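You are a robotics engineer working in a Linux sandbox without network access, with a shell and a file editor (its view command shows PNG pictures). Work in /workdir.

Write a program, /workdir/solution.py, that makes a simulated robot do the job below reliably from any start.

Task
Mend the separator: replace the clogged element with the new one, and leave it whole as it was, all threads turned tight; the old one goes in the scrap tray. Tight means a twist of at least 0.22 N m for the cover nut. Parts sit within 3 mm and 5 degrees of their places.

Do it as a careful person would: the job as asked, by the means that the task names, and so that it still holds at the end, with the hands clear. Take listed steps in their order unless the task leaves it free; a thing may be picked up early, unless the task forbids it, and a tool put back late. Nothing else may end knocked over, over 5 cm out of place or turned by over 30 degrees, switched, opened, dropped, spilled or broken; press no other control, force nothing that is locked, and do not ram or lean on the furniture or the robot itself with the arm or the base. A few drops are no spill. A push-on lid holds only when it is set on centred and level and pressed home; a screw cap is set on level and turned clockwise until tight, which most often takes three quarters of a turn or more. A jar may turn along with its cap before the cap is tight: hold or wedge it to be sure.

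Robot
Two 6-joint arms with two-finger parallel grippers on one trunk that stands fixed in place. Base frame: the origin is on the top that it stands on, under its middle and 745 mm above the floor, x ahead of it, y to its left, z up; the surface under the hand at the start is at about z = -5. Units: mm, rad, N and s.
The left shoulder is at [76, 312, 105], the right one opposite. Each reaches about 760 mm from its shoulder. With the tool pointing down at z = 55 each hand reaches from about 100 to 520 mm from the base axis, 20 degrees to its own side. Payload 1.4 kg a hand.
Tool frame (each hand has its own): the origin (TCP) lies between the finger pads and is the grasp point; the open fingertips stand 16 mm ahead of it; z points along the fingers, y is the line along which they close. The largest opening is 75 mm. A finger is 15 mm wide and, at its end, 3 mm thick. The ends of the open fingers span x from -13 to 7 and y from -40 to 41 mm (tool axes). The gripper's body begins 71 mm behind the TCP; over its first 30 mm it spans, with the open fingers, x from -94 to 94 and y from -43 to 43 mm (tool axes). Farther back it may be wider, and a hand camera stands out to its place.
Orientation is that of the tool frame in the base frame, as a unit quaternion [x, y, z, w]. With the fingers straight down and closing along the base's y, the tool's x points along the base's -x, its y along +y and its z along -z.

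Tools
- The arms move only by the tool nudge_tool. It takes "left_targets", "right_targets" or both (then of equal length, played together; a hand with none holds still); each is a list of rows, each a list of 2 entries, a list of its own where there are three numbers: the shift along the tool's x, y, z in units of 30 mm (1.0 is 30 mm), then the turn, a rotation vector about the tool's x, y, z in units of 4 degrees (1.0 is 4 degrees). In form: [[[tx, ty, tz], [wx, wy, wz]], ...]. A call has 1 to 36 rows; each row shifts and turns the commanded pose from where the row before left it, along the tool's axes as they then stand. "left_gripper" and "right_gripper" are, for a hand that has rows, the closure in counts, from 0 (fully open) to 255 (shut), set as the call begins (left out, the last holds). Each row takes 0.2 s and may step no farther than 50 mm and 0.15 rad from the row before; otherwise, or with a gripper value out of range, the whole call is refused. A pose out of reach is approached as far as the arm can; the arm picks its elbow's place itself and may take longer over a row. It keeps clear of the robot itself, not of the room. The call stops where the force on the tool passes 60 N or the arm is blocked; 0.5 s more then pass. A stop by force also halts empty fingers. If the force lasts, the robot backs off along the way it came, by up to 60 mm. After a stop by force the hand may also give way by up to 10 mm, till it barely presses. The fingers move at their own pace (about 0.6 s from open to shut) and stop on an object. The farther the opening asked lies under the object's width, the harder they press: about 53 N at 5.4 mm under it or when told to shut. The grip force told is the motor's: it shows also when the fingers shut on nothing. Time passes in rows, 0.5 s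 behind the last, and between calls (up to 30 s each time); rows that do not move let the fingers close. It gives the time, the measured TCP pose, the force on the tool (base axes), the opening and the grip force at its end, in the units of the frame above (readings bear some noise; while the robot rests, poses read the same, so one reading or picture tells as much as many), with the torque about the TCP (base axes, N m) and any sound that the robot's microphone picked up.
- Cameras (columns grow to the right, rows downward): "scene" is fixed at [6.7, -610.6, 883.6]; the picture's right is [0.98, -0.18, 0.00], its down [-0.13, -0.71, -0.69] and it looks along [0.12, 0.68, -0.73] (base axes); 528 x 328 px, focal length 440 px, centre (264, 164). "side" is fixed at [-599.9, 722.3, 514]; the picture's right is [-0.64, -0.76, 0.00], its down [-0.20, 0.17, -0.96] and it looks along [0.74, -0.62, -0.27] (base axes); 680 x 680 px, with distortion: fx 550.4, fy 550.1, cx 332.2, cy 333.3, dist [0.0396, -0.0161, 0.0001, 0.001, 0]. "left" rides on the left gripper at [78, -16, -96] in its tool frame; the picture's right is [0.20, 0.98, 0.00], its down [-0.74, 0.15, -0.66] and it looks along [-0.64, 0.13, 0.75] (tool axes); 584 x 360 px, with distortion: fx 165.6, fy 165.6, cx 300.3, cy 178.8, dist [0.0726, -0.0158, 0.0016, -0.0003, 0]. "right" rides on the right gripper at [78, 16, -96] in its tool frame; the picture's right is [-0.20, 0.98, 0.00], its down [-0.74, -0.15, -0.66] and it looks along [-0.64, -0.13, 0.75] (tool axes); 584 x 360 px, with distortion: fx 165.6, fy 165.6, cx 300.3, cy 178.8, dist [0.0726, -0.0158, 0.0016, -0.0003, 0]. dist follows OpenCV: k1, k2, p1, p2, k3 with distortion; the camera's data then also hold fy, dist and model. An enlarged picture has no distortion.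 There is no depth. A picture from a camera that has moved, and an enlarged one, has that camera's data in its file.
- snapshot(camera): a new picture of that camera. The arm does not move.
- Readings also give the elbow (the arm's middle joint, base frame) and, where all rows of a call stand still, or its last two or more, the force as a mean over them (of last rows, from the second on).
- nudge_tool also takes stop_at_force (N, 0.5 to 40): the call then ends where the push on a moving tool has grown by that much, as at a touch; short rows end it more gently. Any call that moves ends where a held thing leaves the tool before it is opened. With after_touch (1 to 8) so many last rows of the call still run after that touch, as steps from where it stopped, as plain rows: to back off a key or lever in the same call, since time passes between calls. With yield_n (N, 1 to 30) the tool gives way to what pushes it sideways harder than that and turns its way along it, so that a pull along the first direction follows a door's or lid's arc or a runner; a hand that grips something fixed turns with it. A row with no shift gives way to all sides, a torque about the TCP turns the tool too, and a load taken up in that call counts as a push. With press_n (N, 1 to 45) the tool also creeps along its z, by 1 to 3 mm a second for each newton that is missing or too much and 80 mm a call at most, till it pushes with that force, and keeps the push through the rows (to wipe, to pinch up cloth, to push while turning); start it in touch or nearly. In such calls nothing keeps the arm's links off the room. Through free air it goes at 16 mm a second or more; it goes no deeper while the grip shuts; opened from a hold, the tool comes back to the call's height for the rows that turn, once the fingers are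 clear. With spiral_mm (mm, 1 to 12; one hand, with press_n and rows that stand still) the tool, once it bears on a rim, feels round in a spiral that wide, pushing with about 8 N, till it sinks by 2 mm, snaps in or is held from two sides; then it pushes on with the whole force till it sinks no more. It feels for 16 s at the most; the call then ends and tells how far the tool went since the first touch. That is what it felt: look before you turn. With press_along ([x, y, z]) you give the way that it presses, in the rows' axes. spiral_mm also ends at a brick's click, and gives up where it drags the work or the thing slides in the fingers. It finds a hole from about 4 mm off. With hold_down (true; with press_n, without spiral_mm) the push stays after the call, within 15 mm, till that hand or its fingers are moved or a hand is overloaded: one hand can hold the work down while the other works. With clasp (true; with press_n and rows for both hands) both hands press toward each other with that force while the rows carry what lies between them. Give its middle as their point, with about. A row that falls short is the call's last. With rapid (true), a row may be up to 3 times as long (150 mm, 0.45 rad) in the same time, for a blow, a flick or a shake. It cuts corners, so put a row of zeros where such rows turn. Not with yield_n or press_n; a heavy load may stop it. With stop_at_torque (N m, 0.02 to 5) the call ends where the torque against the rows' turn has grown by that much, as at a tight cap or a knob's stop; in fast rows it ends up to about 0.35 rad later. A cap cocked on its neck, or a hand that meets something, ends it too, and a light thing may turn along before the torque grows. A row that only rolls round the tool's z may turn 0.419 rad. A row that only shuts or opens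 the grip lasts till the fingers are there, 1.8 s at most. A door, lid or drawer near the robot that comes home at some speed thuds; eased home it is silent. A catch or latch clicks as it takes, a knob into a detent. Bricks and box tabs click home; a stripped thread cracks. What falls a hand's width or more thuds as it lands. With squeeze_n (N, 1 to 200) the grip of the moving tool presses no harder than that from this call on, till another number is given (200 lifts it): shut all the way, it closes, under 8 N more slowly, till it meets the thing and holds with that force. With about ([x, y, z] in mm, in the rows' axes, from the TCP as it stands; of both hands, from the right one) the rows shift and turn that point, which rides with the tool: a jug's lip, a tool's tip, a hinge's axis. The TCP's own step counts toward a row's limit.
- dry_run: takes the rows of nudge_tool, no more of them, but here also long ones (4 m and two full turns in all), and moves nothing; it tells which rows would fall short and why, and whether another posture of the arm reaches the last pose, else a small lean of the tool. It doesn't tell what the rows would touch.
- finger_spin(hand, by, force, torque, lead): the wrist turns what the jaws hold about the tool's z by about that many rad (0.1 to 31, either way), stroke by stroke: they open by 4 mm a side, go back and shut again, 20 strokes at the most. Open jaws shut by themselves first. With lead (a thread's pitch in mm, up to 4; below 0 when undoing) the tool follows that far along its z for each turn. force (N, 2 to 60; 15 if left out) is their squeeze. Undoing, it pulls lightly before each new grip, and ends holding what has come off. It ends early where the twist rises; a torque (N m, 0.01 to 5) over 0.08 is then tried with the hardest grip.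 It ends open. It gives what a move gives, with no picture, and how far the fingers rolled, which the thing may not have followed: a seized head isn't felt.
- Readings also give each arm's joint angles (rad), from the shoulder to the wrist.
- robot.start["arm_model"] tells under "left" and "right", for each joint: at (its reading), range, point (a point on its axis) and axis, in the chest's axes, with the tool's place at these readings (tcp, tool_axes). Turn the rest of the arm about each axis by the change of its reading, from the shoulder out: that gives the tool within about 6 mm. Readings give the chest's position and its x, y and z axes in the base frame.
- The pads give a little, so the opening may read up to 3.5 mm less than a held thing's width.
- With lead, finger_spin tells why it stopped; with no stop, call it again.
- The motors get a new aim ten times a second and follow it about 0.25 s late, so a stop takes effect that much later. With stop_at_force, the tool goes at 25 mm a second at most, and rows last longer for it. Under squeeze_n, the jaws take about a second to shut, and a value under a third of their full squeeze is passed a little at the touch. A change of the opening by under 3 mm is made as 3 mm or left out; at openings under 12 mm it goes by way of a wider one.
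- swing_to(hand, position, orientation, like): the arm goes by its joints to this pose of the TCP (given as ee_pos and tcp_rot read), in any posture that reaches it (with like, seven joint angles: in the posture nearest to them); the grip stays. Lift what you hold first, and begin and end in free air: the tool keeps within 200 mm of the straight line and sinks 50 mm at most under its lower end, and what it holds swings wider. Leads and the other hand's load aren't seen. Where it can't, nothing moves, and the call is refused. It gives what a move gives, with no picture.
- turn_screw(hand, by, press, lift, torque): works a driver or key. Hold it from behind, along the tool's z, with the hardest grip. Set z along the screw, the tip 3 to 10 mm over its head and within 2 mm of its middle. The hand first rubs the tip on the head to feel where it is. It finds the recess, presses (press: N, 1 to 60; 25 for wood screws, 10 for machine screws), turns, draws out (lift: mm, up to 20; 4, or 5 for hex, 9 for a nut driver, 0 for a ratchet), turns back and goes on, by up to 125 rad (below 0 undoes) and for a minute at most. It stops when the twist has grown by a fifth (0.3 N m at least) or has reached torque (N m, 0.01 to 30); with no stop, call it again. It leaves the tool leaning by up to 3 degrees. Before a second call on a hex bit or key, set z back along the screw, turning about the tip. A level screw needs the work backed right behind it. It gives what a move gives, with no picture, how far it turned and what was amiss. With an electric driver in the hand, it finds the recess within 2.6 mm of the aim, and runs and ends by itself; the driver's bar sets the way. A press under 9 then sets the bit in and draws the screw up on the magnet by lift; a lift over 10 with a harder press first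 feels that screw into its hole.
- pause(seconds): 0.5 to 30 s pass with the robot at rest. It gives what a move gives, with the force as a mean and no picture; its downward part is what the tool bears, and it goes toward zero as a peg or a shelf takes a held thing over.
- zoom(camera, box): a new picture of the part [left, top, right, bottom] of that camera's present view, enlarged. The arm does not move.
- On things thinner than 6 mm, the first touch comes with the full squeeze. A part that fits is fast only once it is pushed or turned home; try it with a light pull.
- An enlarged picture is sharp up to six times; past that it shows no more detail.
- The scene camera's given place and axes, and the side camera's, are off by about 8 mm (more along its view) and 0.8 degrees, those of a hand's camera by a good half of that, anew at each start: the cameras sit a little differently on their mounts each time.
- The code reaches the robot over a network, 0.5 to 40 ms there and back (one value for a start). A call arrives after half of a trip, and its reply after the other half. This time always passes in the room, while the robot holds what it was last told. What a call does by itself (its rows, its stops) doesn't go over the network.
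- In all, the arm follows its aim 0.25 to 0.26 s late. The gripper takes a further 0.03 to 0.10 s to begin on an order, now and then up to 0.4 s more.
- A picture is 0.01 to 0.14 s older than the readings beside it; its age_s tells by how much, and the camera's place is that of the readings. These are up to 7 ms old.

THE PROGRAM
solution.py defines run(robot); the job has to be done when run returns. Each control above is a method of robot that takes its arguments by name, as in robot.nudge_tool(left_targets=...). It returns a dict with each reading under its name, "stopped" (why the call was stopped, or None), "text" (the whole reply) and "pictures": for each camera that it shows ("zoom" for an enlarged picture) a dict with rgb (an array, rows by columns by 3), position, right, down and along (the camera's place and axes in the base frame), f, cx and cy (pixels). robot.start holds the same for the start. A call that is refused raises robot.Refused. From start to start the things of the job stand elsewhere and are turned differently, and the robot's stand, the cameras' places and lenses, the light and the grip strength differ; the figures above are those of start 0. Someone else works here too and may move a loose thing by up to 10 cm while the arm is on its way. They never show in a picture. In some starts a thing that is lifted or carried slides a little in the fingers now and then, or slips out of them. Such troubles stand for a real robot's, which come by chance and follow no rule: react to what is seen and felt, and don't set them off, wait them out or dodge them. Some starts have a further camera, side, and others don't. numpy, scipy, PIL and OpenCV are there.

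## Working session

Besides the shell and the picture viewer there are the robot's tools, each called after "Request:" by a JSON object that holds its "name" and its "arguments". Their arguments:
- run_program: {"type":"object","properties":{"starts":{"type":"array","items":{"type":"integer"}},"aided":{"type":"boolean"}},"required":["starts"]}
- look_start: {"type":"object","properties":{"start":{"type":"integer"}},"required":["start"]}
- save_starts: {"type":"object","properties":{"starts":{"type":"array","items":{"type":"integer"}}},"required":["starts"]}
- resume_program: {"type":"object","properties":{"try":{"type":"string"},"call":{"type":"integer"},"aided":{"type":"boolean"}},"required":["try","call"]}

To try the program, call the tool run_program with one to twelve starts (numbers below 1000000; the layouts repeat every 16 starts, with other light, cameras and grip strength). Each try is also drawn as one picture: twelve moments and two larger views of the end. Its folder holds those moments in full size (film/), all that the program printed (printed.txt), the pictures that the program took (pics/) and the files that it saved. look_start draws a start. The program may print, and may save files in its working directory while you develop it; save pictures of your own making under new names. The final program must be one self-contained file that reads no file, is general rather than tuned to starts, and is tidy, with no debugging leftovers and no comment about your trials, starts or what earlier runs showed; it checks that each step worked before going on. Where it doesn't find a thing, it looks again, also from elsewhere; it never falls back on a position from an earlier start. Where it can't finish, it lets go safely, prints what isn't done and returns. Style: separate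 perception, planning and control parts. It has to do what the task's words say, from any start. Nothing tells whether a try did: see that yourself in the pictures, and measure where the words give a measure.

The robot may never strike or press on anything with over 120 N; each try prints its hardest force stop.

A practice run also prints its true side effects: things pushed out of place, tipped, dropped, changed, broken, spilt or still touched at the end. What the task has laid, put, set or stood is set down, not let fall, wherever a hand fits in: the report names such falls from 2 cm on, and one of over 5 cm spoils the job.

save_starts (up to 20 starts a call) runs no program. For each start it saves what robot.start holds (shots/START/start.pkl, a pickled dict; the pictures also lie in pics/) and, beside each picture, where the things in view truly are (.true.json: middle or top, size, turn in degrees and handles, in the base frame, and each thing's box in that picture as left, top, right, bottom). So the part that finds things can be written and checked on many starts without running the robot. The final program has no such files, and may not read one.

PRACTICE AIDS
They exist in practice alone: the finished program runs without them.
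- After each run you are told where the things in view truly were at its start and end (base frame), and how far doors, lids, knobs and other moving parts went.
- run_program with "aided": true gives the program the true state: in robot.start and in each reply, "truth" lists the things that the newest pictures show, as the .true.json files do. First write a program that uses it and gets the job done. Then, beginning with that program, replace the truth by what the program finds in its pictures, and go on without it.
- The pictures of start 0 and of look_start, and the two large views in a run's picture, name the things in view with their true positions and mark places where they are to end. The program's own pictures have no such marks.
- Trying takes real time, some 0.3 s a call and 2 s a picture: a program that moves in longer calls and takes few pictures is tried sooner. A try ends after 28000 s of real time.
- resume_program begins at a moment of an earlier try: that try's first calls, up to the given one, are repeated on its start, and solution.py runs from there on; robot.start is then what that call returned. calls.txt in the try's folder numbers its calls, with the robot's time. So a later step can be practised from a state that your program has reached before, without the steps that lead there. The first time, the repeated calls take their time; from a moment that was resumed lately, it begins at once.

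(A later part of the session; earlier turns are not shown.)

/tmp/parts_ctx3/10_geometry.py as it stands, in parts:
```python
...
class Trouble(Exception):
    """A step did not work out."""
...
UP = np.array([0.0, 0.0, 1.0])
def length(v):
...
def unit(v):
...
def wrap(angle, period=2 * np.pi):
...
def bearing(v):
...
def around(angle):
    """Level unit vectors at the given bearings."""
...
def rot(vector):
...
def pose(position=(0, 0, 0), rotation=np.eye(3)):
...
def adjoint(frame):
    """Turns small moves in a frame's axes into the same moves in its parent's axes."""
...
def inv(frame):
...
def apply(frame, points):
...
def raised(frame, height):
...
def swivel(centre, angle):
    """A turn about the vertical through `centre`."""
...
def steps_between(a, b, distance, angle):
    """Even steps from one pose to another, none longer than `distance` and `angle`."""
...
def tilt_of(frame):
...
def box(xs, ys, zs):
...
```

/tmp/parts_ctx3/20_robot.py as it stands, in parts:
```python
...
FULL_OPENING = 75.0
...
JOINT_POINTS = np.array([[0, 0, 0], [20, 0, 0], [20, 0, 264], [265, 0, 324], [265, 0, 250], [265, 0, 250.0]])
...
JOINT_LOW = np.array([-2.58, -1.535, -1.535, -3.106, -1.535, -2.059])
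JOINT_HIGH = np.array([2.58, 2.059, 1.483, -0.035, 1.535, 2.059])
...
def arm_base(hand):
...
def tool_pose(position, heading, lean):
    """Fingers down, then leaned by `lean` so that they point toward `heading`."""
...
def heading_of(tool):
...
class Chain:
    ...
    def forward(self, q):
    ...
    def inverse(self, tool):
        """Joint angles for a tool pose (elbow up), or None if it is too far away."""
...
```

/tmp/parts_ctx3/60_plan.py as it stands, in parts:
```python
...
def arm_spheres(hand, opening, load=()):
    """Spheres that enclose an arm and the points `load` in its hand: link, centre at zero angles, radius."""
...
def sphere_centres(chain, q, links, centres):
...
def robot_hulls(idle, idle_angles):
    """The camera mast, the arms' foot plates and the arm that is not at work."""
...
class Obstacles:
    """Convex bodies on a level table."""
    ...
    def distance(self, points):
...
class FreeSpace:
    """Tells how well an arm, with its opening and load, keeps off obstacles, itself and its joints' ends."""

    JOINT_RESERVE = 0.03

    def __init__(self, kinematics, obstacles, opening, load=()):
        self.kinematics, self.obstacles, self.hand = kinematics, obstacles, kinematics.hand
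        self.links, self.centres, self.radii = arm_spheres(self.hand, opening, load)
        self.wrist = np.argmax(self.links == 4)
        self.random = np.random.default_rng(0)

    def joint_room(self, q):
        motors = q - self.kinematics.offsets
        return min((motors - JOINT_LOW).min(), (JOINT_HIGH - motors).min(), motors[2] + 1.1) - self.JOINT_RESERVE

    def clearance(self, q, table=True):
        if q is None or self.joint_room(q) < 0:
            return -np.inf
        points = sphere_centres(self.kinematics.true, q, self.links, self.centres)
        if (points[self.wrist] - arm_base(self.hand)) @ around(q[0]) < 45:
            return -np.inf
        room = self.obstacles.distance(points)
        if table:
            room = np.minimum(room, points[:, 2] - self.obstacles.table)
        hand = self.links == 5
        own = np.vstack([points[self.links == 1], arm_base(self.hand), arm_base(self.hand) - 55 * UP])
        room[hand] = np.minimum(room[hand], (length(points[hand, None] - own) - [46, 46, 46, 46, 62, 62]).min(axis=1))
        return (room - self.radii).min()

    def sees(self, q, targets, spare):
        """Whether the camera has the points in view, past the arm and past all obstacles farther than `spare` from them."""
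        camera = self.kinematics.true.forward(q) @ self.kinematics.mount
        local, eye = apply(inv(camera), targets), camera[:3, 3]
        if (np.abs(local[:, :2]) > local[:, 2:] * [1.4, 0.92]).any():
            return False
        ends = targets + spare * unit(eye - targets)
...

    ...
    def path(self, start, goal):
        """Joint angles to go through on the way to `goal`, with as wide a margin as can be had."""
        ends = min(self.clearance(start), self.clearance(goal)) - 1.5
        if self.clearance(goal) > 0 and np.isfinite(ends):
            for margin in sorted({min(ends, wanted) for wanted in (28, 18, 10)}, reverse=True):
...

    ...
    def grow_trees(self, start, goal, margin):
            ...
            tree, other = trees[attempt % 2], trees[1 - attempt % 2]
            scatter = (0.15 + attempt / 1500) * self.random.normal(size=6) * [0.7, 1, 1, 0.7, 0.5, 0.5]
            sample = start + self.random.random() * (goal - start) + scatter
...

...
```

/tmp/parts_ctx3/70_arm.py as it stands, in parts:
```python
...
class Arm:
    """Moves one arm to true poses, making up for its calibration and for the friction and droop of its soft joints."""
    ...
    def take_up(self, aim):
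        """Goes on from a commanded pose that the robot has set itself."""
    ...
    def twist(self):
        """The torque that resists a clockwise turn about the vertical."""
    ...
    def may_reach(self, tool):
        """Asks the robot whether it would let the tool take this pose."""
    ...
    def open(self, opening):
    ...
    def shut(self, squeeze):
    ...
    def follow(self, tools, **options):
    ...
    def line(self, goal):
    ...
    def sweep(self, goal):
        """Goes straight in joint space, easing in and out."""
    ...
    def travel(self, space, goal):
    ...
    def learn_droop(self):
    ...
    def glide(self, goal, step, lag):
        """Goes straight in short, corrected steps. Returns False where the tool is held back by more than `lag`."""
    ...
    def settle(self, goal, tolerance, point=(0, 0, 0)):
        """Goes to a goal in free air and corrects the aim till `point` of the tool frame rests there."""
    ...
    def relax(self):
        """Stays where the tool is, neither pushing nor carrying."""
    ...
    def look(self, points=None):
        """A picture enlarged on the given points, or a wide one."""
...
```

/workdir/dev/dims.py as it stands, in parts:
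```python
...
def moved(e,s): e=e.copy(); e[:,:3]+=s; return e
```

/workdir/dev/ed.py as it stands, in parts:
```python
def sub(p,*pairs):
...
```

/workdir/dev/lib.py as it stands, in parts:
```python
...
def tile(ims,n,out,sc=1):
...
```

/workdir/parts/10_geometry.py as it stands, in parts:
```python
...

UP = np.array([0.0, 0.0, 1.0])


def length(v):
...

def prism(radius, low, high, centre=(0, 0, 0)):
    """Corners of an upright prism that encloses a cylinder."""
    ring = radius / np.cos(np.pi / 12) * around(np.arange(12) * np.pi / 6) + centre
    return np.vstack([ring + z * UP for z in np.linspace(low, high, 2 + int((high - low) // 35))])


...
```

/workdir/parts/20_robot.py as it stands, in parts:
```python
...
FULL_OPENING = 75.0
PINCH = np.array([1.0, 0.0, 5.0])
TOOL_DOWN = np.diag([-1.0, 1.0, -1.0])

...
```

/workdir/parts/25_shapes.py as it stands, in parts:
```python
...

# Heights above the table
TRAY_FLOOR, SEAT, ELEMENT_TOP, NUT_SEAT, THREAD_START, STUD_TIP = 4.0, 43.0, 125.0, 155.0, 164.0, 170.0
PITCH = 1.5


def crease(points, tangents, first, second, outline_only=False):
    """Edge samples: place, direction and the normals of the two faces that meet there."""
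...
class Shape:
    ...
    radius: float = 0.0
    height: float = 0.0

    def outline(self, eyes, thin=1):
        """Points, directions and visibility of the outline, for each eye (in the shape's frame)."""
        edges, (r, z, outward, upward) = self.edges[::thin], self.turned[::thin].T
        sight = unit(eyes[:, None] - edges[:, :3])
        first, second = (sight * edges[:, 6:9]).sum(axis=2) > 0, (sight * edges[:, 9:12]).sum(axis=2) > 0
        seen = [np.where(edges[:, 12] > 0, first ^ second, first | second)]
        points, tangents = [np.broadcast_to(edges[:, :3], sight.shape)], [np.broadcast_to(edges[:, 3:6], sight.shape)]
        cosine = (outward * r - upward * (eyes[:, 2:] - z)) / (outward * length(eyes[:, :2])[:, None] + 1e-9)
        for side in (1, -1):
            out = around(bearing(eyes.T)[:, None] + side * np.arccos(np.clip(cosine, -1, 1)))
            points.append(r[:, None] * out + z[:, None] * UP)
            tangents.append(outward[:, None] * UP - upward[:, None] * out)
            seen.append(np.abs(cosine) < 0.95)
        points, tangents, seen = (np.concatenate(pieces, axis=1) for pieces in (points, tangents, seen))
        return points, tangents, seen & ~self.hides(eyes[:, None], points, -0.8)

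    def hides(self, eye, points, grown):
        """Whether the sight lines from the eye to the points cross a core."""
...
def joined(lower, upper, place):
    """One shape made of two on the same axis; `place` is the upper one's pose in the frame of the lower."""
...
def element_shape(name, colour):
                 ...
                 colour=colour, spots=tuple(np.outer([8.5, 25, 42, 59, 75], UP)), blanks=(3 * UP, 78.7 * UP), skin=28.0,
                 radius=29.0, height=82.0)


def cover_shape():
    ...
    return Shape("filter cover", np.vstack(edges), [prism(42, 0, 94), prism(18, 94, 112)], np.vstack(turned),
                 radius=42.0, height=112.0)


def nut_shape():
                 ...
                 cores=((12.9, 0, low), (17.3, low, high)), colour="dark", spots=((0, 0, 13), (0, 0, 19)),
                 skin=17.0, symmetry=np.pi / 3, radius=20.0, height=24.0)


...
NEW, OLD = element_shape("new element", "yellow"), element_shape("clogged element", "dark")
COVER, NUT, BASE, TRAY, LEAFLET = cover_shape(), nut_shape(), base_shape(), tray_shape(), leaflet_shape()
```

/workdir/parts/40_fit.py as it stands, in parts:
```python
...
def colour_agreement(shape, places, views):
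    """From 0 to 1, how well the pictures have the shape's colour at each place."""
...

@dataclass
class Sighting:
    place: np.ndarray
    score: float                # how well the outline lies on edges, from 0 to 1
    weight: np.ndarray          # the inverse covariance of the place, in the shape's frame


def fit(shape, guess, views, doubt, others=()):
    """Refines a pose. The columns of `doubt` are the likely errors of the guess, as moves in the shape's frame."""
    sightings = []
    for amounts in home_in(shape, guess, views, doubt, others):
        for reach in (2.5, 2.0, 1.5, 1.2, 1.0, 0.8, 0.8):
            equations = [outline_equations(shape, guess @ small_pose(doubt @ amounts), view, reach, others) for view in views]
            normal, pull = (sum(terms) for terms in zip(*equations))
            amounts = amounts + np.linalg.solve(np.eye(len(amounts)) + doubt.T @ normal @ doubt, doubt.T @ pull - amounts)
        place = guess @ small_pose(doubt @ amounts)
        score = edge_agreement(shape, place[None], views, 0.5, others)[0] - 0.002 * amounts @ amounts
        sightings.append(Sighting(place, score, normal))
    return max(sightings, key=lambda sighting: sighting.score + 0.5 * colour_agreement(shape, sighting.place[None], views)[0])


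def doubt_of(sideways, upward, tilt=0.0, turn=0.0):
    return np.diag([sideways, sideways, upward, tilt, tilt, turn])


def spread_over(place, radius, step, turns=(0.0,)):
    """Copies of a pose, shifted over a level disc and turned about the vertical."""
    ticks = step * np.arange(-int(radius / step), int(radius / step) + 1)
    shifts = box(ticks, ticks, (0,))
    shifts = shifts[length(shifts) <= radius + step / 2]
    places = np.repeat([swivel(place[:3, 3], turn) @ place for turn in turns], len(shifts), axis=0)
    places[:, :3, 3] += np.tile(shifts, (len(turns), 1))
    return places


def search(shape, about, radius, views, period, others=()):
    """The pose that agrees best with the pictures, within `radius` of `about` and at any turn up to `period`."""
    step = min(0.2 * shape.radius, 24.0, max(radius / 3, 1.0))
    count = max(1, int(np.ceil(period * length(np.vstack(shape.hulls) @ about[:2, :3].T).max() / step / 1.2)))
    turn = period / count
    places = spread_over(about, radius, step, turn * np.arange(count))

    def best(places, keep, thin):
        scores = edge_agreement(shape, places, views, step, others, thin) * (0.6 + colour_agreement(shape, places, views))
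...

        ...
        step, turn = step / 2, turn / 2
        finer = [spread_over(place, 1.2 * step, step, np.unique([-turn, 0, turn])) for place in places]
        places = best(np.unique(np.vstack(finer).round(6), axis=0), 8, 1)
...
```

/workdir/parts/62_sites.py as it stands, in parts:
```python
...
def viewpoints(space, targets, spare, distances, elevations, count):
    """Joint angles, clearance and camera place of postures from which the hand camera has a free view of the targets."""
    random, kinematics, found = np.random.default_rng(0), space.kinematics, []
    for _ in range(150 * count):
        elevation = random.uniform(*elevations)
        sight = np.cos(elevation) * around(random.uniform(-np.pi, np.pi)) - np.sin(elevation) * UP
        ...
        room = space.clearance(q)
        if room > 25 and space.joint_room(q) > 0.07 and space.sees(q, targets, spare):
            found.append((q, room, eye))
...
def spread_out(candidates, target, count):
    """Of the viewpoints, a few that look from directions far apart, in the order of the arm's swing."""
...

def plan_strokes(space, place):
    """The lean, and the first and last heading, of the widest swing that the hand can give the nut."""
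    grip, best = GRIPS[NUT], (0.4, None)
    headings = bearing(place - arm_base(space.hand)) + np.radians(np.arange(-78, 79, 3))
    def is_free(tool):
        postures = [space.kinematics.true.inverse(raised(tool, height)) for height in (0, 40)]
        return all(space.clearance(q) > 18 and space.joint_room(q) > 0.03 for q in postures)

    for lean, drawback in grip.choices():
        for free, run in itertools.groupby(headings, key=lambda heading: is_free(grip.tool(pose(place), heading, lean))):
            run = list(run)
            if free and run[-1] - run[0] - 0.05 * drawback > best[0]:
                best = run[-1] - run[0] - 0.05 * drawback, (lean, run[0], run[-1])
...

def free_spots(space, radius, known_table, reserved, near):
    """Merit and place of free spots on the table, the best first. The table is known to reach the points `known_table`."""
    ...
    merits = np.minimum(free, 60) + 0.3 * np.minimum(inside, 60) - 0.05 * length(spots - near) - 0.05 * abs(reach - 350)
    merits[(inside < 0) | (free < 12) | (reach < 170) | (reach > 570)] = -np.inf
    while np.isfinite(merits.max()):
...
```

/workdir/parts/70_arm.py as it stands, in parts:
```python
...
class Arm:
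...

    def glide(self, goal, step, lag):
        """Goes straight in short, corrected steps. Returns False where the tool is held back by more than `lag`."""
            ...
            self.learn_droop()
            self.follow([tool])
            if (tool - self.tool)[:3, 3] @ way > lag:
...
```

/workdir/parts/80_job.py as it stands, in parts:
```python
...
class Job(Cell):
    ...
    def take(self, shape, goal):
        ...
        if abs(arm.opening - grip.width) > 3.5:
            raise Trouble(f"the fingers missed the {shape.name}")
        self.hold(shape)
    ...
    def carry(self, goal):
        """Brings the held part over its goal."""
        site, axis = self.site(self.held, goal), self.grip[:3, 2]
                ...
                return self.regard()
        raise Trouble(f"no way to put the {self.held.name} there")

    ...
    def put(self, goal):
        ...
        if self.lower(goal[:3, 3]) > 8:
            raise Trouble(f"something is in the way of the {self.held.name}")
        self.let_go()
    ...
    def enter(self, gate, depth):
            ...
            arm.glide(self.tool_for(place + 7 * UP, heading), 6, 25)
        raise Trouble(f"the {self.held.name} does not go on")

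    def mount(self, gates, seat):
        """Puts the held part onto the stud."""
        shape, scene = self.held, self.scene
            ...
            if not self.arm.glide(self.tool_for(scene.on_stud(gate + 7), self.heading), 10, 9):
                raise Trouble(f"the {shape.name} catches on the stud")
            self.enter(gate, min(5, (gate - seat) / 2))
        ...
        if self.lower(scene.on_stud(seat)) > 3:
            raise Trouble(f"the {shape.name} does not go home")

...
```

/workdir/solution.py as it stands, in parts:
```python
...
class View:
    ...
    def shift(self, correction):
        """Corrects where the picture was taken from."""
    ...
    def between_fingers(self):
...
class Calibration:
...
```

```bash
cd /workdir && cp -r parts parts_v4 && cd dev && cat > _e.py <<'E'
from ed import sub
sub('parts/10_geometry.py',
'''UP = np.array([0.0, 0.0, 1.0])
''','''UP = np.array([0.0, 0.0, 1.0])
RANDOM = np.random.default_rng(0)
''',
'''def prism(''','''def is_lying(frame):
    return np.sin(tilt_of(frame)) > 0.4


def aligning(a, b):
    """The least move that lays the origin and z axis of one pose on those of another."""
    across = np.cross(a[:3, 2], b[:3, 2])
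    turn = rot(unit(across) * np.arctan2(length(across), a[:3, 2] @ b[:3, 2]))
    return pose(b[:3, 3] - turn @ a[:3, 3], turn)


def prism(''',
'around(np.arange(12) * np.pi / 6) + centre','around((np.arange(12) + 0.5) * np.pi / 6) + centre')
sub('parts/20_robot.py','PINCH = np.array([1.0, 0.0, 5.0])\n','')
sub('parts/25_shapes.py',
('# Heights above','PITCH'),'''# Heights above the table
TRAY_FLOOR = 4.0
SEAT, BOWL_RIM, ELEMENT_TOP, TUBE_TOP, STUD_TIP = 43.0, 50.0, 125.0, 128.0, 170.0
COVER_ON_STUD = 76.0            # the cover's foot when the stud meets its bore
NUT_SEAT, THREAD_START = 155.0, 164.0
''',
'''    height: float = 0.0

''','''    height: float = 0.0
    rests: tuple = (0,)         # the tilts, in degrees, at which it can rest on the table
    perches: tuple = ()         # the heights at which it can rest on the stud, its seat first

    @property
    def size(self):
        """How far it reaches from its middle."""
        return length(np.vstack(self.hulls) - self.height / 2 * UP).max()

    def middle(self, place):
        return apply(place, self.height / 2 * UP)

    def resting(self, spot, tilt=0, direction=0.0):
        """Its pose on a level surface, with its middle over `spot` and its axis tilted toward `direction`."""
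        turn = rot(direction * UP) @ rot([0, np.radians(tilt), 0]) @ rot(np.pi / 6 * UP)
        lowest = (np.vstack(self.hulls) @ turn[2]).min()
        return pose(spot - self.height / 2 * turn[:, 2] * [1, 1, 0] - lowest * UP, turn)

''',
'radius=29.0, height=82.0)','radius=29.0, height=82.0, rests=(0, 90), perches=(SEAT, TUBE_TOP, STUD_TIP))',
'radius=42.0, height=112.0)','radius=42.0, height=112.0, rests=(0, 90), perches=(SEAT, BOWL_RIM, COVER_ON_STUD, ELEMENT_TOP))',
'radius=20.0, height=24.0)','radius=20.0, height=24.0, rests=(0, 50, 90, 180),\n                 perches=(THREAD_START, NUT_SEAT + 2))')
sub('parts/40_fit.py',
('@dataclass\nclass Sighting','def fit('),'''@dataclass
class Sighting:
    place: np.ndarray
    score: float                # how well the outline lies on edges, from 0 to 1
    colour: float               # how well the colour agrees, from 0 to 1
    weight: np.ndarray          # the inverse covariance of the place, in the shape's frame

    @property
    def merit(self):
        return self.score + 0.5 * self.colour

    @property
    def is_sure(self):
        return self.score > 0.27 and self.colour > 0.45


''',
('        sightings.append(Sighting(place, score, normal))','def doubt_of'),
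'''        sightings.append(Sighting(place, score, colour_agreement(shape, place[None], views)[0], normal))
    return max(sightings, key=lambda sighting: sighting.merit)


''',
('def spread_over','    def best('),'''def level_doubt(shape, place, sideways, upward):
    """The likely errors in the pose of a thing that rests on a level surface."""
    level = inv(place) @ pose(shape.middle(place))
    return adjoint(level) @ doubt_of(sideways, upward, 0, sideways / shape.size * (1 if is_lying(place) else 3))


def spread_over(place, pivot, radius, step, turns):
    """Copies of a pose, shifted over a level disc and turned about the vertical through `pivot`."""
    ticks = step * np.arange(-int(radius / step), int(radius / step) + 1)
    shifts = box(ticks, ticks, (0,))
    shifts = shifts[length(shifts) <= radius + step / 2]
    places = np.repeat([swivel(pivot, turn) @ place for turn in turns], len(shifts), axis=0)
    places[:, :3, 3] += np.tile(shifts, (len(turns), 1))
    return places


def search(shape, about, radius, views, others=()):
    """The pose that agrees best with the pictures, within `radius` of `about` and at any turn about the vertical."""
    step = min(0.2 * shape.radius, 24.0, max(radius / 3, 1.0))
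    period = 2 * np.pi if is_lying(about) else shape.symmetry
    count = max(1, int(np.ceil(period * shape.size / step / 1.2)))
    turn = period / count
    places = spread_over(about, shape.middle(about), radius, step, turn * np.arange(count))

''',
'spread_over(place, 1.2 * step, step,','spread_over(place, shape.middle(place), 1.2 * step, step,')
sub('parts/60_plan.py',
('    JOINT_RESERVE = 0.03','    def sees('),'''    def __init__(self, kinematics, obstacles, opening, load=()):
        self.kinematics, self.obstacles, self.hand = kinematics, obstacles, kinematics.hand
        self.links, self.centres, self.radii = arm_spheres(self.hand, opening, load)
        self.joint_reserve = 0.03

    def joint_room(self, q):
        """How far the joints are from their ends, and the wrist from the shoulder's axis."""
        motors = q - self.kinematics.offsets
        steps, pitches = np.diff(JOINT_POINTS[:5], axis=0), np.cumsum(np.r_[0, q[1:4]])
        reach = steps[:, 0] @ np.cos(pitches) + steps[:, 2] @ np.sin(pitches)
        return min((motors - JOINT_LOW).min(), (JOINT_HIGH - motors).min(), motors[2] + 1.1, (reach - 40) / 170)

    def clearance(self, q, table=True):
        if q is None or self.joint_room(q) < self.joint_reserve:
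            return -np.inf
        points = sphere_centres(self.kinematics.true, q, self.links, self.centres)
        room = self.obstacles.distance(points)
        if table:
            room = np.minimum(room, points[:, 2] - self.obstacles.table)
        hand = self.links == 5
        own = np.vstack([points[self.links == 1], arm_base(self.hand), arm_base(self.hand) - 55 * UP])
        room[hand] = np.minimum(room[hand], (length(points[hand, None] - own) - [46, 46, 46, 46, 62, 62]).min(axis=1))
        return (room - self.radii).min()

    def way_out(self, tool):
        """How far the tool has to rise to be clear of everything."""
        self.joint_reserve, rises = -0.02, np.arange(0, 200, 10)
        return rises[np.argmax([min(self.clearance(self.kinematics.true.inverse(raised(tool, rise))), 22) for rise in rises])]

''',
'''        ends = min(self.clearance(start), self.clearance(goal)) - 1.5
''','''        self.joint_reserve = min(self.joint_reserve, self.joint_room(start) - 0.001)
        ends = min(self.clearance(start), self.clearance(goal)) - 1.5
''',
'self.random.','RANDOM.')
sub('parts/62_sites.py',
'random, kinematics, found = np.random.default_rng(0), space.kinematics, []','kinematics, found = space.kinematics, []',
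'random.uniform','RANDOM.uniform',
'space.joint_room(q) > 0.07','space.joint_room(q) > 0.1',
('@dataclass\nclass Grip','def plan_strokes'),'''@dataclass
class Grip:
    """How a round part is taken: across its axis. Leans are angles between tool and axis, in degrees."""
    height: float               # where on the part's axis
    depth: float                # how far ahead of the TCP
    width: float
    opening: float
    squeeze: float
    mass: float
    usual: tuple                # the least, the liked and the greatest usual lean
    possible: tuple             # the least and the greatest lean at which the hand clears the part

    def tool(self, place, heading, lean):
        """The tool's pose for a part at `place`; heading and lean (rad) are reckoned in the part's frame."""
        return place @ tool_pose(self.height * UP, heading, lean) @ pose((-1, 0, -self.depth))

    def choices(self):
        """The leans (rad) to choose from, each with its drawback, the least drawback first."""
        least, liked, greatest = self.usual
        leans = np.arange(self.possible[0], self.possible[1] + 1, 8)
        drawbacks = 0.4 * np.minimum(abs(leans - liked), 60) + 40 * ((leans < least) | (leans > greatest))
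        return [(np.radians(leans[i]), drawbacks[i]) for i in np.argsort(drawbacks)]


ELEMENT_GRIP = Grip(height=58, depth=5, width=57, opening=75, squeeze=20, mass=0.08, usual=(10, 34, 66), possible=(-110, 106))
COVER_GRIP = Grip(height=106, depth=10, width=35, opening=60, squeeze=50, mass=0.18, usual=(24, 56, 72), possible=(-48, 88))
NUT_GRIP = Grip(height=16.5, depth=5, width=38, opening=54, squeeze=25, mass=0.03, usual=(8, 40, 40), possible=(-176, 176))
GRIPS = {OLD: ELEMENT_GRIP, NEW: ELEMENT_GRIP, COVER: COVER_GRIP, NUT: NUT_GRIP}


@dataclass
class Site:
    """A pose where a part is taken or put."""
    space: FreeSpace
    grip: Grip
    place: np.ndarray
    standoff: float             # how far the empty hand rises to be clear of the part
    rise: float                 # how far the part rises to be free
    whim: float = 0.0           # the chance part of the merits
    known: dict = field(default_factory=dict)

    BEST = 47.0

    def merit(self, tool):
        space, room, joint_room = self.space, 35.0, 0.2
        for height in (0, self.rise, self.rise / 2):
            q = space.kinematics.true.inverse(raised(tool, height))
            if space.clearance(q) < 1:
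                return -np.inf
            room, joint_room = min(room, space.clearance(q, table=False)), min(joint_room, space.joint_room(q) - 0.03)
        return room + 60 * joint_room - 6 * (abs(q[4]) + abs(q[5])) - self.whim * RANDOM.random()

    def tools(self, lean):
        """Merit and pose of the tool for all headings that work and have the fingers side by side, the best first."""
        if lean not in self.known:
            headings = bearing(self.place[2]) + np.linspace(0, 2 * np.pi, 2 if is_lying(self.place) else 40, endpoint=False)
            rated = [(self.merit(tool), tool) for tool in (self.grip.tool(self.place, heading, lean) for heading in headings)]
            self.known[lean] = sorted((item for item in rated if np.isfinite(item[0])), key=lambda item: -item[0])
        return self.known[lean]


def plan_transfer(source, goal, allowed=lambda tool: True):
    """Merit and tool pose for the best way to take a part at one site so that it can be put at the other."""
    best = -np.inf, None
    for lean, drawback in source.grip.choices():
        if 2 * Site.BEST - drawback > best[0] and source.tools(lean) and goal.tools(lean):
            ends = [next((item for item in site.tools(lean) if allowed(item[1])), (-np.inf, None)) for site in (source, goal)]
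            best = max(best, (ends[0][0] + ends[1][0] - drawback, ends[0][1]), key=lambda item: item[0])
    return best


''',
'grip, best = GRIPS[NUT], (0.4, None)','grip, best = NUT_GRIP, (0.4, None)',
'space.joint_room(q) > 0.03 for','space.joint_room(q) > 0.06 for',
'    for lean, drawback in grip.choices():\n        for free','    for lean, drawback in grip.choices()[:5]:\n        for free',
'0.05 * drawback','0.03 * drawback',
'reserved, near):','reserved, near, whim):',
'    merits[(inside < 0)','    merits -= 2 * whim * RANDOM.random(len(spots))\n    merits[(inside < 0)')
sub('parts/70_arm.py',
('    def glide(','            self.follow([tool])'),'''    def glide(self, goal, step, lag, corrected=True):
        """Goes straight in short steps. Returns False where the tool is held back by more than `lag`."""
        way = unit((goal - self.target)[:3, 3])
        for tool in steps_between(self.target, goal, step, 0.05):
            if corrected:
                self.learn_droop()
''')
E
python _e.py; cd ../parts; rm 75_cell.py 80_job.py
cat > 50_scene.py <<'E'
# =============================================================================
# Perception: the scene
# =============================================================================

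class Scene:
    """How the things stand, as far as it is known."""

    def __init__(self):
        self.places = {}
        self.thread = "loose"       # or "tight", or "jammed"

    @property
    def table(self):
        return self.places[BASE][2, 3] if BASE in self.places else -5.0

    def on_stud(self, height):
        return self.places[BASE][:3, 3] + height * UP

    def height(self, shape):
        return self.places[shape][2, 3] - self.table

    def off_axis(self, point):
        return length((point - self.on_stud(0))[:2])

    def at_stud(self, place):
        return self.off_axis(place[:3, 3]) < 45

    def stack(self):
        """The things that make up the separator just now, from the bottom up."""
        return [shape for shape in (BASE, OLD, NEW, COVER, NUT) if shape in self.places and self.at_stud(self.places[shape])]

    def home(self, shape):
        """Where a part is to be put in the end."""
        return pose(apply(self.places[TRAY], TRAY_FLOOR * UP) if shape is OLD else self.on_stud(shape.perches[0]))

    def is_home(self, shape):
        if shape not in self.places:
            return False
        place = self.places[shape]
        if shape is OLD:
            return (np.abs(apply(inv(self.places[TRAY]), OLD.middle(place))) < [70, 50, 55]).all()
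        return self.off_axis(place[:3, 3]) < 6 and self.height(shape) < shape.perches[0] + 3.5 and tilt_of(place) < 0.09

    def separator(self, without=None):
        """The separator as it stands, as one shape."""
        whole = BASE
        for shape in self.stack()[1:]:
            if shape is not without:
                whole = joined(whole, shape, inv(self.places[BASE]) @ self.places[shape])
        return whole

    def hulls(self, without=()):
        return [apply(place, hull) for shape, place in self.places.items() if shape not in without for hull in shape.hulls]

    def others(self, shape):
        return [(other, place) for other, place in self.places.items() if other is not shape and other.cores]

    def register(self, view, shape, guess, doubt):
        """Corrects where a picture was taken from by the separator in it, leaving out a part that is about at `guess`."""
        base = self.places[BASE]
        sighting = fit(self.separator(shape), base, [view], doubt_of(doubt, doubt), [(shape, guess)])
        if sighting.score > 0.15:
            view.shift(base @ inv(sighting.place))

    def candidates(self, shape, centre, radius, views):
        """For each way in which a thing can rest, its likeliest pose within `radius` of `centre`; the best first."""
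        others, spot, sightings = self.others(shape), np.r_[centre[:2], self.table], []
        for tilt in shape.rests:
            place = search(shape, shape.resting(spot, tilt), radius, views, others)
            sightings.append(fit(shape, place, views, level_doubt(shape, place, 3, 3), others))
        if self.off_axis(centre) < radius + 20:
            sightings += [fit(shape, pose(self.on_stud(height)), views, doubt_of(2, 3, 0.03, 0.5), others) for height in shape.perches]
        return [sighting.place for sighting in sorted(sightings, key=lambda sighting: -sighting.merit)]

    def recognise(self, shape, guess, views):
        """A thing's pose from close pictures of the place `guess`, or None if most of them do not show it."""
        if self.at_stud(guess):
            for view in views:
                self.register(view, shape, guess, 2.5)
        best = 0.0, None
        for place in self.candidates(shape, shape.middle(guess), 25, views)[:4]:
            sightings = [fit(shape, place, [view], doubt_of(1.5, 1.5, 0.01, 0.01), self.others(shape)) for view in views]
            if np.mean([sighting.is_sure for sighting in sightings]) > 0.5:
                best = max(best, (sum(sighting.merit for sighting in sightings), place), key=lambda item: item[0])
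        return best[1]


E
cat > 64_planner.py <<'E'
# =============================================================================
# Planning: the moves of the parts and their order
# =============================================================================

class Planner:
    """Decides how, and where to, the parts are moved."""

    def __init__(self, kinematics, scene, fixtures, known_table):
        self.kinematics, self.scene, self.fixtures, self.known_table = kinematics, scene, fixtures, known_table
        self.whim = 0.0         # raised after a setback, so that the next plan is another one

    def space(self, opening=FULL_OPENING, load=(), without=(), floor=0.0):
        obstacles = Obstacles(self.scene.table + floor, self.fixtures + self.scene.hulls(without))
        return FreeSpace(self.kinematics, obstacles, opening, load)

    def site(self, shape, place):
        scene, grip = self.scene, GRIPS[shape]
        standoff = ((np.vstack(shape.hulls) - grip.height * UP) @ place[2, :3]).max() + (30 if is_lying(place) else 40)
        without, rise = [shape], standoff
        if scene.at_stud(place):
            without, rise = without + scene.stack(), max(scene.table + STUD_TIP + 22 - place[2, 3], 35)
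        return Site(self.space(grip.opening, without=without), grip, place, standoff, rise, self.whim)

    def reserved(self, shape):
        """The room that the hand will need for the other parts."""
        scene, stud = self.scene, pose(self.scene.on_stud(SEAT))
        moves = [(OLD, stud, stud), (OLD, scene.home(OLD), stud)]
        moves += [(part, scene.places[part], scene.home(part)) for part in (NEW, COVER, NUT) if part not in [shape] + scene.stack()]
        tools = [plan_transfer(self.site(part, place), self.site(part, goal))[1] for part, place, goal in moves]
        zones = [apply(tool, box((-90, 100), (-45, 45), (-125, -75))) for tool in tools if tool is not None]
        return Obstacles(scene.table, zones + self.fixtures)

    def spots(self, shape, radius, count):
        """Merit and place of the best spots on the table for a part."""
        scene = self.scene
        table = np.vstack(scene.hulls() + [self.known_table])
        spots = free_spots(self.space(without=[shape]), radius, table, self.reserved(shape), scene.on_stud(0), self.whim)
        return list(itertools.islice(spots, count))

    def parking(self, shape):
        """Where to stand a part that is taken off the separator."""
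        source = self.site(shape, self.scene.places[shape])
        spots = self.spots(shape, shape.radius, 8)
        if not spots:
            raise Trouble(f"no free spot for the {shape.name}")
        return pose(max(spots, key=lambda item: item[0] + plan_transfer(source, self.site(shape, pose(item[1])))[0])[1])

    def stops(self, shape):
        """Sites where a part may be set down for a new grip: standing ones first, then lying ones."""
        for _, spot in self.spots(shape, shape.radius, 8):
            yield self.site(shape, pose(spot))
        for (_, spot), direction in itertools.product(self.spots(shape, shape.size, 4), np.arange(12) * np.pi / 6):
            yield self.site(shape, shape.resting(spot, 90, direction))

    def route(self, shape, goal, allowed):
        """The tool pose with which to take a part, and where to bring it: to the goal, or else to a stop on the way."""
        source, target = self.site(shape, self.scene.places[shape]), self.site(shape, goal)
        tool = plan_transfer(source, target, allowed)[1]
        if tool is not None:
            return tool, goal
        ways = [(plan_transfer(source, stop)[0] + plan_transfer(stop, target)[0], stop) for stop in self.stops(shape)]
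        for merit, stop in sorted(ways, key=lambda item: -item[0]):
            tool = plan_transfer(source, stop, allowed)[1]
            if np.isfinite(merit) and tool is not None:
                return tool, stop.place
        raise Trouble(f"no way to move the {shape.name}")

    def refuge(self, shape, lean):
        """Where to set down a part that is held at this lean."""
        for stop in self.stops(shape):
            if stop.tools(lean):
                return stop.place
        raise Trouble(f"no place to set the {shape.name} down")


def next_step(scene):
    """What is to be done next, and with which part; None when the job is done."""
    stack, order = scene.stack()[1:], [NEW, COVER, NUT]
    while stack and stack[0] is order[0] and scene.is_home(stack[0]) and (stack[0], scene.thread) != (NUT, "jammed"):
        stack, order = stack[1:], order[1:]
    if stack and stack not in (order[:1], [OLD]):
        return "park", stack[-1]
    if not scene.is_home(OLD):
        return "bring home", OLD
    if order:
        return "bring home", order[0]
    return None if scene.thread == "tight" else ("tighten", NUT)


E
cat > 75_observer.py <<'E'
# =============================================================================
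# Control: looking
# =============================================================================

# High postures of the right arm, from which its camera covers the table
SURVEY = np.array([
    (0.0, -0.1, -0.25, -0.12, 0.85, -1.5), (0.0, -0.5, -0.05, -0.45, 0.0, 0.0), (0.1, -0.5, 0.0, -0.12, -0.85, 1.5),
    (0.1, 0.3, -0.7, -0.12, -0.95, 1.3), (0.55, 0.2, -0.7, -0.4, -0.6, -0.6), (0.6, -0.15, -0.2, -0.12, -0.85, 1.5),
    (0.7, -0.8, 0.05, -0.15, 0.0, 0.0), (1.0, -0.5, 0.05, -0.12, -0.8, 1.7), (1.05, 0.25, -0.75, -0.12, -0.5, 1.2),
    (1.2, -0.3, -0.2, -0.3, 0.0, 0.0), (1.4, -0.6, 0.05, -0.4, 0.7, 0.6), (1.5, 0.3, -0.7, -0.12, 0.95, -1.3),
    (1.5, -0.45, 0.0, -0.12, 0.85, -1.5), (0.8, -0.1, -0.25, -0.12, 0.85, -1.7)])
TABLE_MIDDLE, TABLE_RADIUS = np.array([300.0, -50.0, 0.0]), 480.0


@dataclass
class Observer:
    """Takes the hand camera where it has to look, and keeps the scene up to date."""
    arm: Arm
    scene: Scene
    planner: Planner

    def survey(self):
        """Calibrates the arm and finds the things on the table."""
        arm, places, calibration = self.arm, self.scene.places, Calibration(self.arm.kinematics)
        views, about = calibration.views, pose(TABLE_MIDDLE + self.scene.table * UP)
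        for postures in (SURVEY, SURVEY[::-1] - [0.2, 0, 0, 0, 0, 0]):
            for q in postures:
                arm.sweep(q)
                calibration.add(arm.look())
            calibration.solve()
            sightings = {shape: fit(shape, search(shape, about, TABLE_RADIUS, views), views, doubt_of(3, 5, 0, 0.03))
                         for shape in (BASE, NEW, TRAY, LEAFLET)}
            missing = [shape.name for shape, sighting in sightings.items() if sighting.score < 0.15]
            if not missing:
                break
        else:
            raise Trouble(f"the {missing[0]} is not to be found")
        places.update({shape: sighting.place for shape, sighting in sightings.items()})
        places.update({shape: raised(places[BASE], height) for shape, height in ((OLD, SEAT), (COVER, SEAT), (NUT, NUT_SEAT))})
        self.measure_separator(calibration)
        for shape in (NEW, TRAY, LEAFLET):
            places[shape][2, 3] = self.scene.table
            places[shape] = fit(shape, places[shape], views, doubt_of(4, 0, 0, 0.02)).place

    def measure_separator(self, calibration):
        """Looks at the separator from close by, which also sharpens the calibration where the work is done."""
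        arm, scene, places = self.arm, self.scene, self.scene.places
        middle, space, details = scene.on_stud(70), self.planner.space(), {}
        options = viewpoints(space, middle + np.outer([-60, 0, 70], UP), 90, (190, 300), (0.5, 1.1), 100)
        for _ in self.tour(spread_out([option for option in options if option[1] > 40], middle, 7)):
            calibration.add(arm.look())
            view = details[len(calibration.views) - 1] = arm.look(np.vstack(scene.hulls((NEW, TRAY, LEAFLET))))
            sighting = fit(BASE, places[BASE], [view], doubt_of(4, 4, 0.02, 0.02), scene.others(BASE))
            view.shift(places[BASE] @ inv(sighting.place))
        if not details:
            raise Trouble("the arm cannot get near the separator")
        nut = inv(places[BASE]) @ fit(NUT, raised(places[NUT], 1), list(details.values()), doubt_of(0, 2.5, 0, 0.6)).place
        whole, element = joined(BASE, NUT, nut), [(OLD, places[OLD])]
        for index, view in details.items():
            calibration.add_sighting(index, view.camera, fit(whole, places[BASE], [view], doubt_of(2, 2, 0.015, 0.015), element))
        base = calibration.solve(places[BASE])
        places.update({BASE: base, OLD: raised(base, SEAT), COVER: raised(base, SEAT), NUT: base @ nut})

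    def tour(self, postures):
        """Halts at each of the postures that the arm can get to."""
        for q in postures:
            try:
                self.arm.travel(self.planner.space(self.arm.opening), q)
            except Trouble:
                continue
            yield q

    def look_round(self, centre, size, count):
        """Pictures of a place from different sides, with the arm higher than any loose part."""
        options = viewpoints(self.planner.space(floor=90), centre[None], size + 15, (0.5 * size + 150, 380), (0.55, 1.25), 50)
        return [self.arm.look(prism(size, -min(size, 70), min(size, 70), centre)) for _ in self.tour(spread_out(options, centre, count))]

    def leads(self, shape):
        """Where a thing may be: at its last place, round about there, or anywhere on the table."""
        last = self.scene.places[shape]
        yield last
        views = self.look_round(shape.middle(last), 140 + shape.size, 4)
        if views:
            yield from self.scene.candidates(shape, shape.middle(last), 140, views)[:2]
        views = [self.arm.look() for _ in self.tour(SURVEY)]
        if views:
            yield from self.scene.candidates(shape, TABLE_MIDDLE, TABLE_RADIUS, views)[:3]

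    def locate(self, shape):
        """Looks for a thing and notes its place. Returns whether it was found."""
        for guess in self.leads(shape):
            views = self.look_round(shape.middle(guess), 20 + shape.size, 3)
            place = self.scene.recognise(shape, guess, views) if views else None
            if place is not None:
                self.scene.places[shape] = place
                return True
        return False

    def sight(self, shape, guess, doubt):
        """Measures a part that is before or between the fingers."""
        scene = self.scene
        frame = apply(guess, prism(shape.radius + 10, -12, shape.height + 10))
        if scene.at_stud(guess):
            low = np.clip(guess[2, 3] - scene.table - 60, SEAT, 110)
            frame = np.vstack([frame, prism(35, low, STUD_TIP + 5, scene.on_stud(0))])
        view = self.arm.look(frame).between_fingers()
        if scene.at_stud(guess):
            scene.register(view, shape, guess, 1.5)
        for widening in (1, 3):
            sighting = fit(shape, guess, [view], widening * doubt, scene.others(shape))
            if sighting.is_sure:
                return sighting.place
        raise Trouble(f"the {shape.name} is not where it should be")

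    def check(self, shape):
        """Measures a resting part that is before the fingers, and notes its place."""
        guess = self.scene.places[shape]
        place = self.scene.places[shape] = self.sight(shape, guess, level_doubt(shape, guess, 2.2, 1.2))
        return place


E
cat > 80_handler.py <<'E'
# =============================================================================
# Control: taking, carrying and putting parts
# =============================================================================

# The heights at which a part has to enter something on its way down the stud, each with the play that it has there
GATES = {NEW: ((STUD_TIP, 3.0), (TUBE_TOP, 1.5)), COVER: ((ELEMENT_TOP, 4.0), (COVER_ON_STUD, 2.5)), NUT: ((STUD_TIP, 2.5),)}
PECKS = ((0, 0), (1, 0), (-1, 0), (2, 0), (-2, 0), (0, 1), (0, -1), (3, 0), (-3, 0), (1, 1), (1, -1), (-1, 1), (-1, -1))


@dataclass
class Handler:
    arm: Arm
    scene: Scene
    planner: Planner
    observer: Observer
    held: Shape = None
    grip: np.ndarray = None     # the held part's pose in the tool frame

    @property
    def place(self):
        return self.arm.tool @ self.grip

    @property
    def lean(self):
        return np.arctan2(-self.grip[0, 2], -self.grip[2, 2])

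    def is_holding(self):
        return self.held is not None and abs(self.arm.opening - GRIPS[self.held].width) < 6

    def space(self):
        if not self.held:
            return self.planner.space(self.arm.opening)
        points = np.vstack(self.held.hulls + [prism(self.held.radius / 2, 0, 0)[:12], np.zeros(3)])
        return self.planner.space(self.arm.opening, apply(self.grip, points))

    def go(self, tool):
        self.arm.travel(self.space(), self.arm.kinematics.true.inverse(tool))

    def back_off(self):
        start = self.arm.target
        self.arm.glide(raised(start, self.space().way_out(start)), 12, 25, corrected=False)

    def tool_for(self, place):
        """The nearest tool pose that has the held part at `place`."""
        return aligning(self.arm.target @ self.grip, place) @ self.arm.target

    def grasp(self, shape, squeeze):
        self.arm.shut(squeeze)
        if abs(self.arm.opening - GRIPS[shape].width) > 3.5:
            raise Trouble(f"the fingers missed the {shape.name}")

    def take(self, shape, tool):
        """Takes a part with the tool pose planned for it, and lifts it free."""
        arm, site = self.arm, self.planner.site(shape, self.scene.places[shape])
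        arm.open(site.grip.opening)
        self.go(raised(tool, site.standoff))
        for height, tolerance in ((10, 2.6), (0, 1.2)):
            arm.settle(raised(aligning(site.place, self.observer.check(shape)) @ tool, height), tolerance)
        self.grasp(shape, site.grip.squeeze)
        self.lift(shape, site.rise)

    def lift(self, shape, rise):
        arm, start = self.arm, self.arm.target
        self.held, self.grip = shape, inv(arm.tool) @ self.scene.places.pop(shape)
        arm.payload = GRIPS[shape].mass
        if not arm.glide(raised(start, 12), 5, 25) or not arm.glide(raised(start, rise), 12, 25):
            self.lower(start @ self.grip)
            self.let_go(self.place)
            raise Trouble(f"the {shape.name} does not come up")
        self.regard()

    def regard(self):
        """Looks how the part sits in the fingers. Where the picture does not tell, what was known holds."""
        if not self.is_holding():
            raise Trouble(f"the {self.held.name} has slipped out")
        loose = adjoint(inv(self.grip)) @ np.diag([2, 1.5, 2, 0.01, 0.04, 0.01])
        slide = np.r_[3 * self.place[2, :3], 0, 0, 0]
        with contextlib.suppress(Trouble):
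            self.grip = inv(self.arm.tool) @ self.observer.sight(self.held, self.place, np.column_stack([loose, slide]))
        return self.place

    def carry(self, goal):
        """Brings the held part over its goal."""
        arm, site, space = self.arm, self.planner.site(self.held, goal), self.space()
        for _, tool in site.tools(self.lean):
            q = arm.kinematics.true.inverse(aligning(tool @ self.grip, raised(goal, site.rise)) @ tool)
            if space.clearance(q) > 1 and arm.may_reach(tool):
                arm.travel(space, q)
                return self.regard()
        raise Trouble(f"no way to put the {self.held.name} there")

    def lower(self, goal, guided=False):
        """Lowers the held part till it bears on something, and returns whether that is near the goal."""
        arm, tool, friction = self.arm, self.tool_for(goal), 5 if guided else 0
        if arm.target[2, 3] < tool[2, 3] + 5 or arm.glide(raised(tool, 5), 9, 7 + friction, not guided):
            arm.glide(raised(tool, -14), 2.5, 4 + friction, not guided)
        return (arm.tool - tool)[2, 3] < 8 or (self.regard() - goal)[2, 3] < 8

    def release(self, place):
        self.scene.places[self.held], opening = place, GRIPS[self.held].opening
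        self.held = None
        self.arm.relax()
        self.arm.open(opening)

    def let_go(self, goal):
        """Leaves the part, which rests about as at `goal`, and looks where it has come to stand."""
        shape, place = self.held, aligning(self.place, pose(self.place[:3, 3], goal[:3, :3])) @ self.place
        self.release(place)
        self.arm.line(raised(self.arm.target, self.planner.site(shape, place).standoff))
        self.observer.check(shape)

    def put(self, goal):
        self.carry(goal)
        if not self.lower(goal):
            raise Trouble(f"something is in the way of the {self.held.name}")
        self.let_go(goal)

    def centre(self, goal):
        for _ in range(3):
            self.arm.settle(self.tool_for(goal), 0.9, self.grip[:3, 3])
            place = self.regard()
            if length((place - goal)[:2, 3]) < 1.3 and tilt_of(place) < 0.03:
                break

    def enter(self, gate, play, depth):
        """Lowers the held part past a gate, trying round about if it catches."""
        arm, across = self.arm, rot(heading_of(self.arm.target) * UP)[:, :2]
        for peck in PECKS:
            place = pose(self.scene.on_stud(gate) + play * across @ peck)
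            self.centre(raised(place, 7))
            arm.glide(self.tool_for(raised(place, -depth - 4)), 3, 5)
            if self.place[2, 3] < place[2, 3] - depth:
                return self.regard()
            arm.glide(self.tool_for(raised(place, 7)), 6, 25)
        raise Trouble(f"the {self.held.name} does not go on")

    def mount(self):
        """Puts the held part onto the stud."""
        shape, scene = self.held, self.scene
        goal = scene.home(shape)
        self.carry(goal)
        for gate, play in GATES[shape]:
            self.arm.glide(self.tool_for(pose(scene.on_stud(gate + 7))), 10, 9)
            if self.place[2, 3] > scene.table + gate + 22:
                raise Trouble(f"the {shape.name} catches on the stud")
            self.enter(gate, play, min(5, (gate - shape.perches[0]) / 2))
        if not self.lower(pose(np.r_[(self.arm.target @ self.grip)[:2, 3], goal[2, 3]]), guided=True):
            raise Trouble(f"the {shape.name} does not go home")
        self.let_go(goal)

    def free_hand(self):
        """After a setback: sets down what is still held, and takes the open hand up and away."""
        if self.is_holding():
            self.back_off()
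            self.put(self.planner.refuge(self.held, self.lean))
        elif self.held:
            fall = self.place[2, 3] - self.scene.table - (self.held.perches[0] if self.scene.at_stud(self.place) else 0)
            self.release(raised(self.place, -fall))
        self.arm.open(max(self.arm.opening, NUT_GRIP.opening) if self.arm.opening < 50 else FULL_OPENING)
        self.back_off()

    def abandon(self):
        """Sets what is still held on whatever is below it, and takes the hand away."""
        if self.is_holding():
            self.lower(raised(self.place, self.scene.table - self.place[2, 3]))
            self.release(self.place)
        self.free_hand()


E
cat > 85_nut.py <<'E'
# =============================================================================
# Control: turning the nut
# =============================================================================

class NutTurner:
    """Turns the nut on the stud stroke by stroke, by swinging the leaning hand round it."""

    HARD_SQUEEZE = 50.0
    SNUG_TWIST = 0.28
    FIRM_TWIST = 0.6            # as read: the twist asked for, with a reserve for the joints' friction

    def __init__(self, handler):
        self.handler, self.arm, self.scene = handler, handler.arm, handler.scene
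        space = handler.planner.space(NUT_GRIP.opening, without=self.scene.stack())
        self.lean, self.first, self.last = plan_strokes(space, self.scene.on_stud(NUT_SEAT))
        self.lead = PITCH * (self.last - self.first) / (2 * np.pi)
        self.most_strokes = int(2 * (THREAD_START - NUT_SEAT) / self.lead)

    @property
    def height(self):
        return self.scene.height(NUT)

    def reckon(self, rise):
        self.scene.places[NUT] = raised(self.scene.places[NUT], rise)

    def measure(self):
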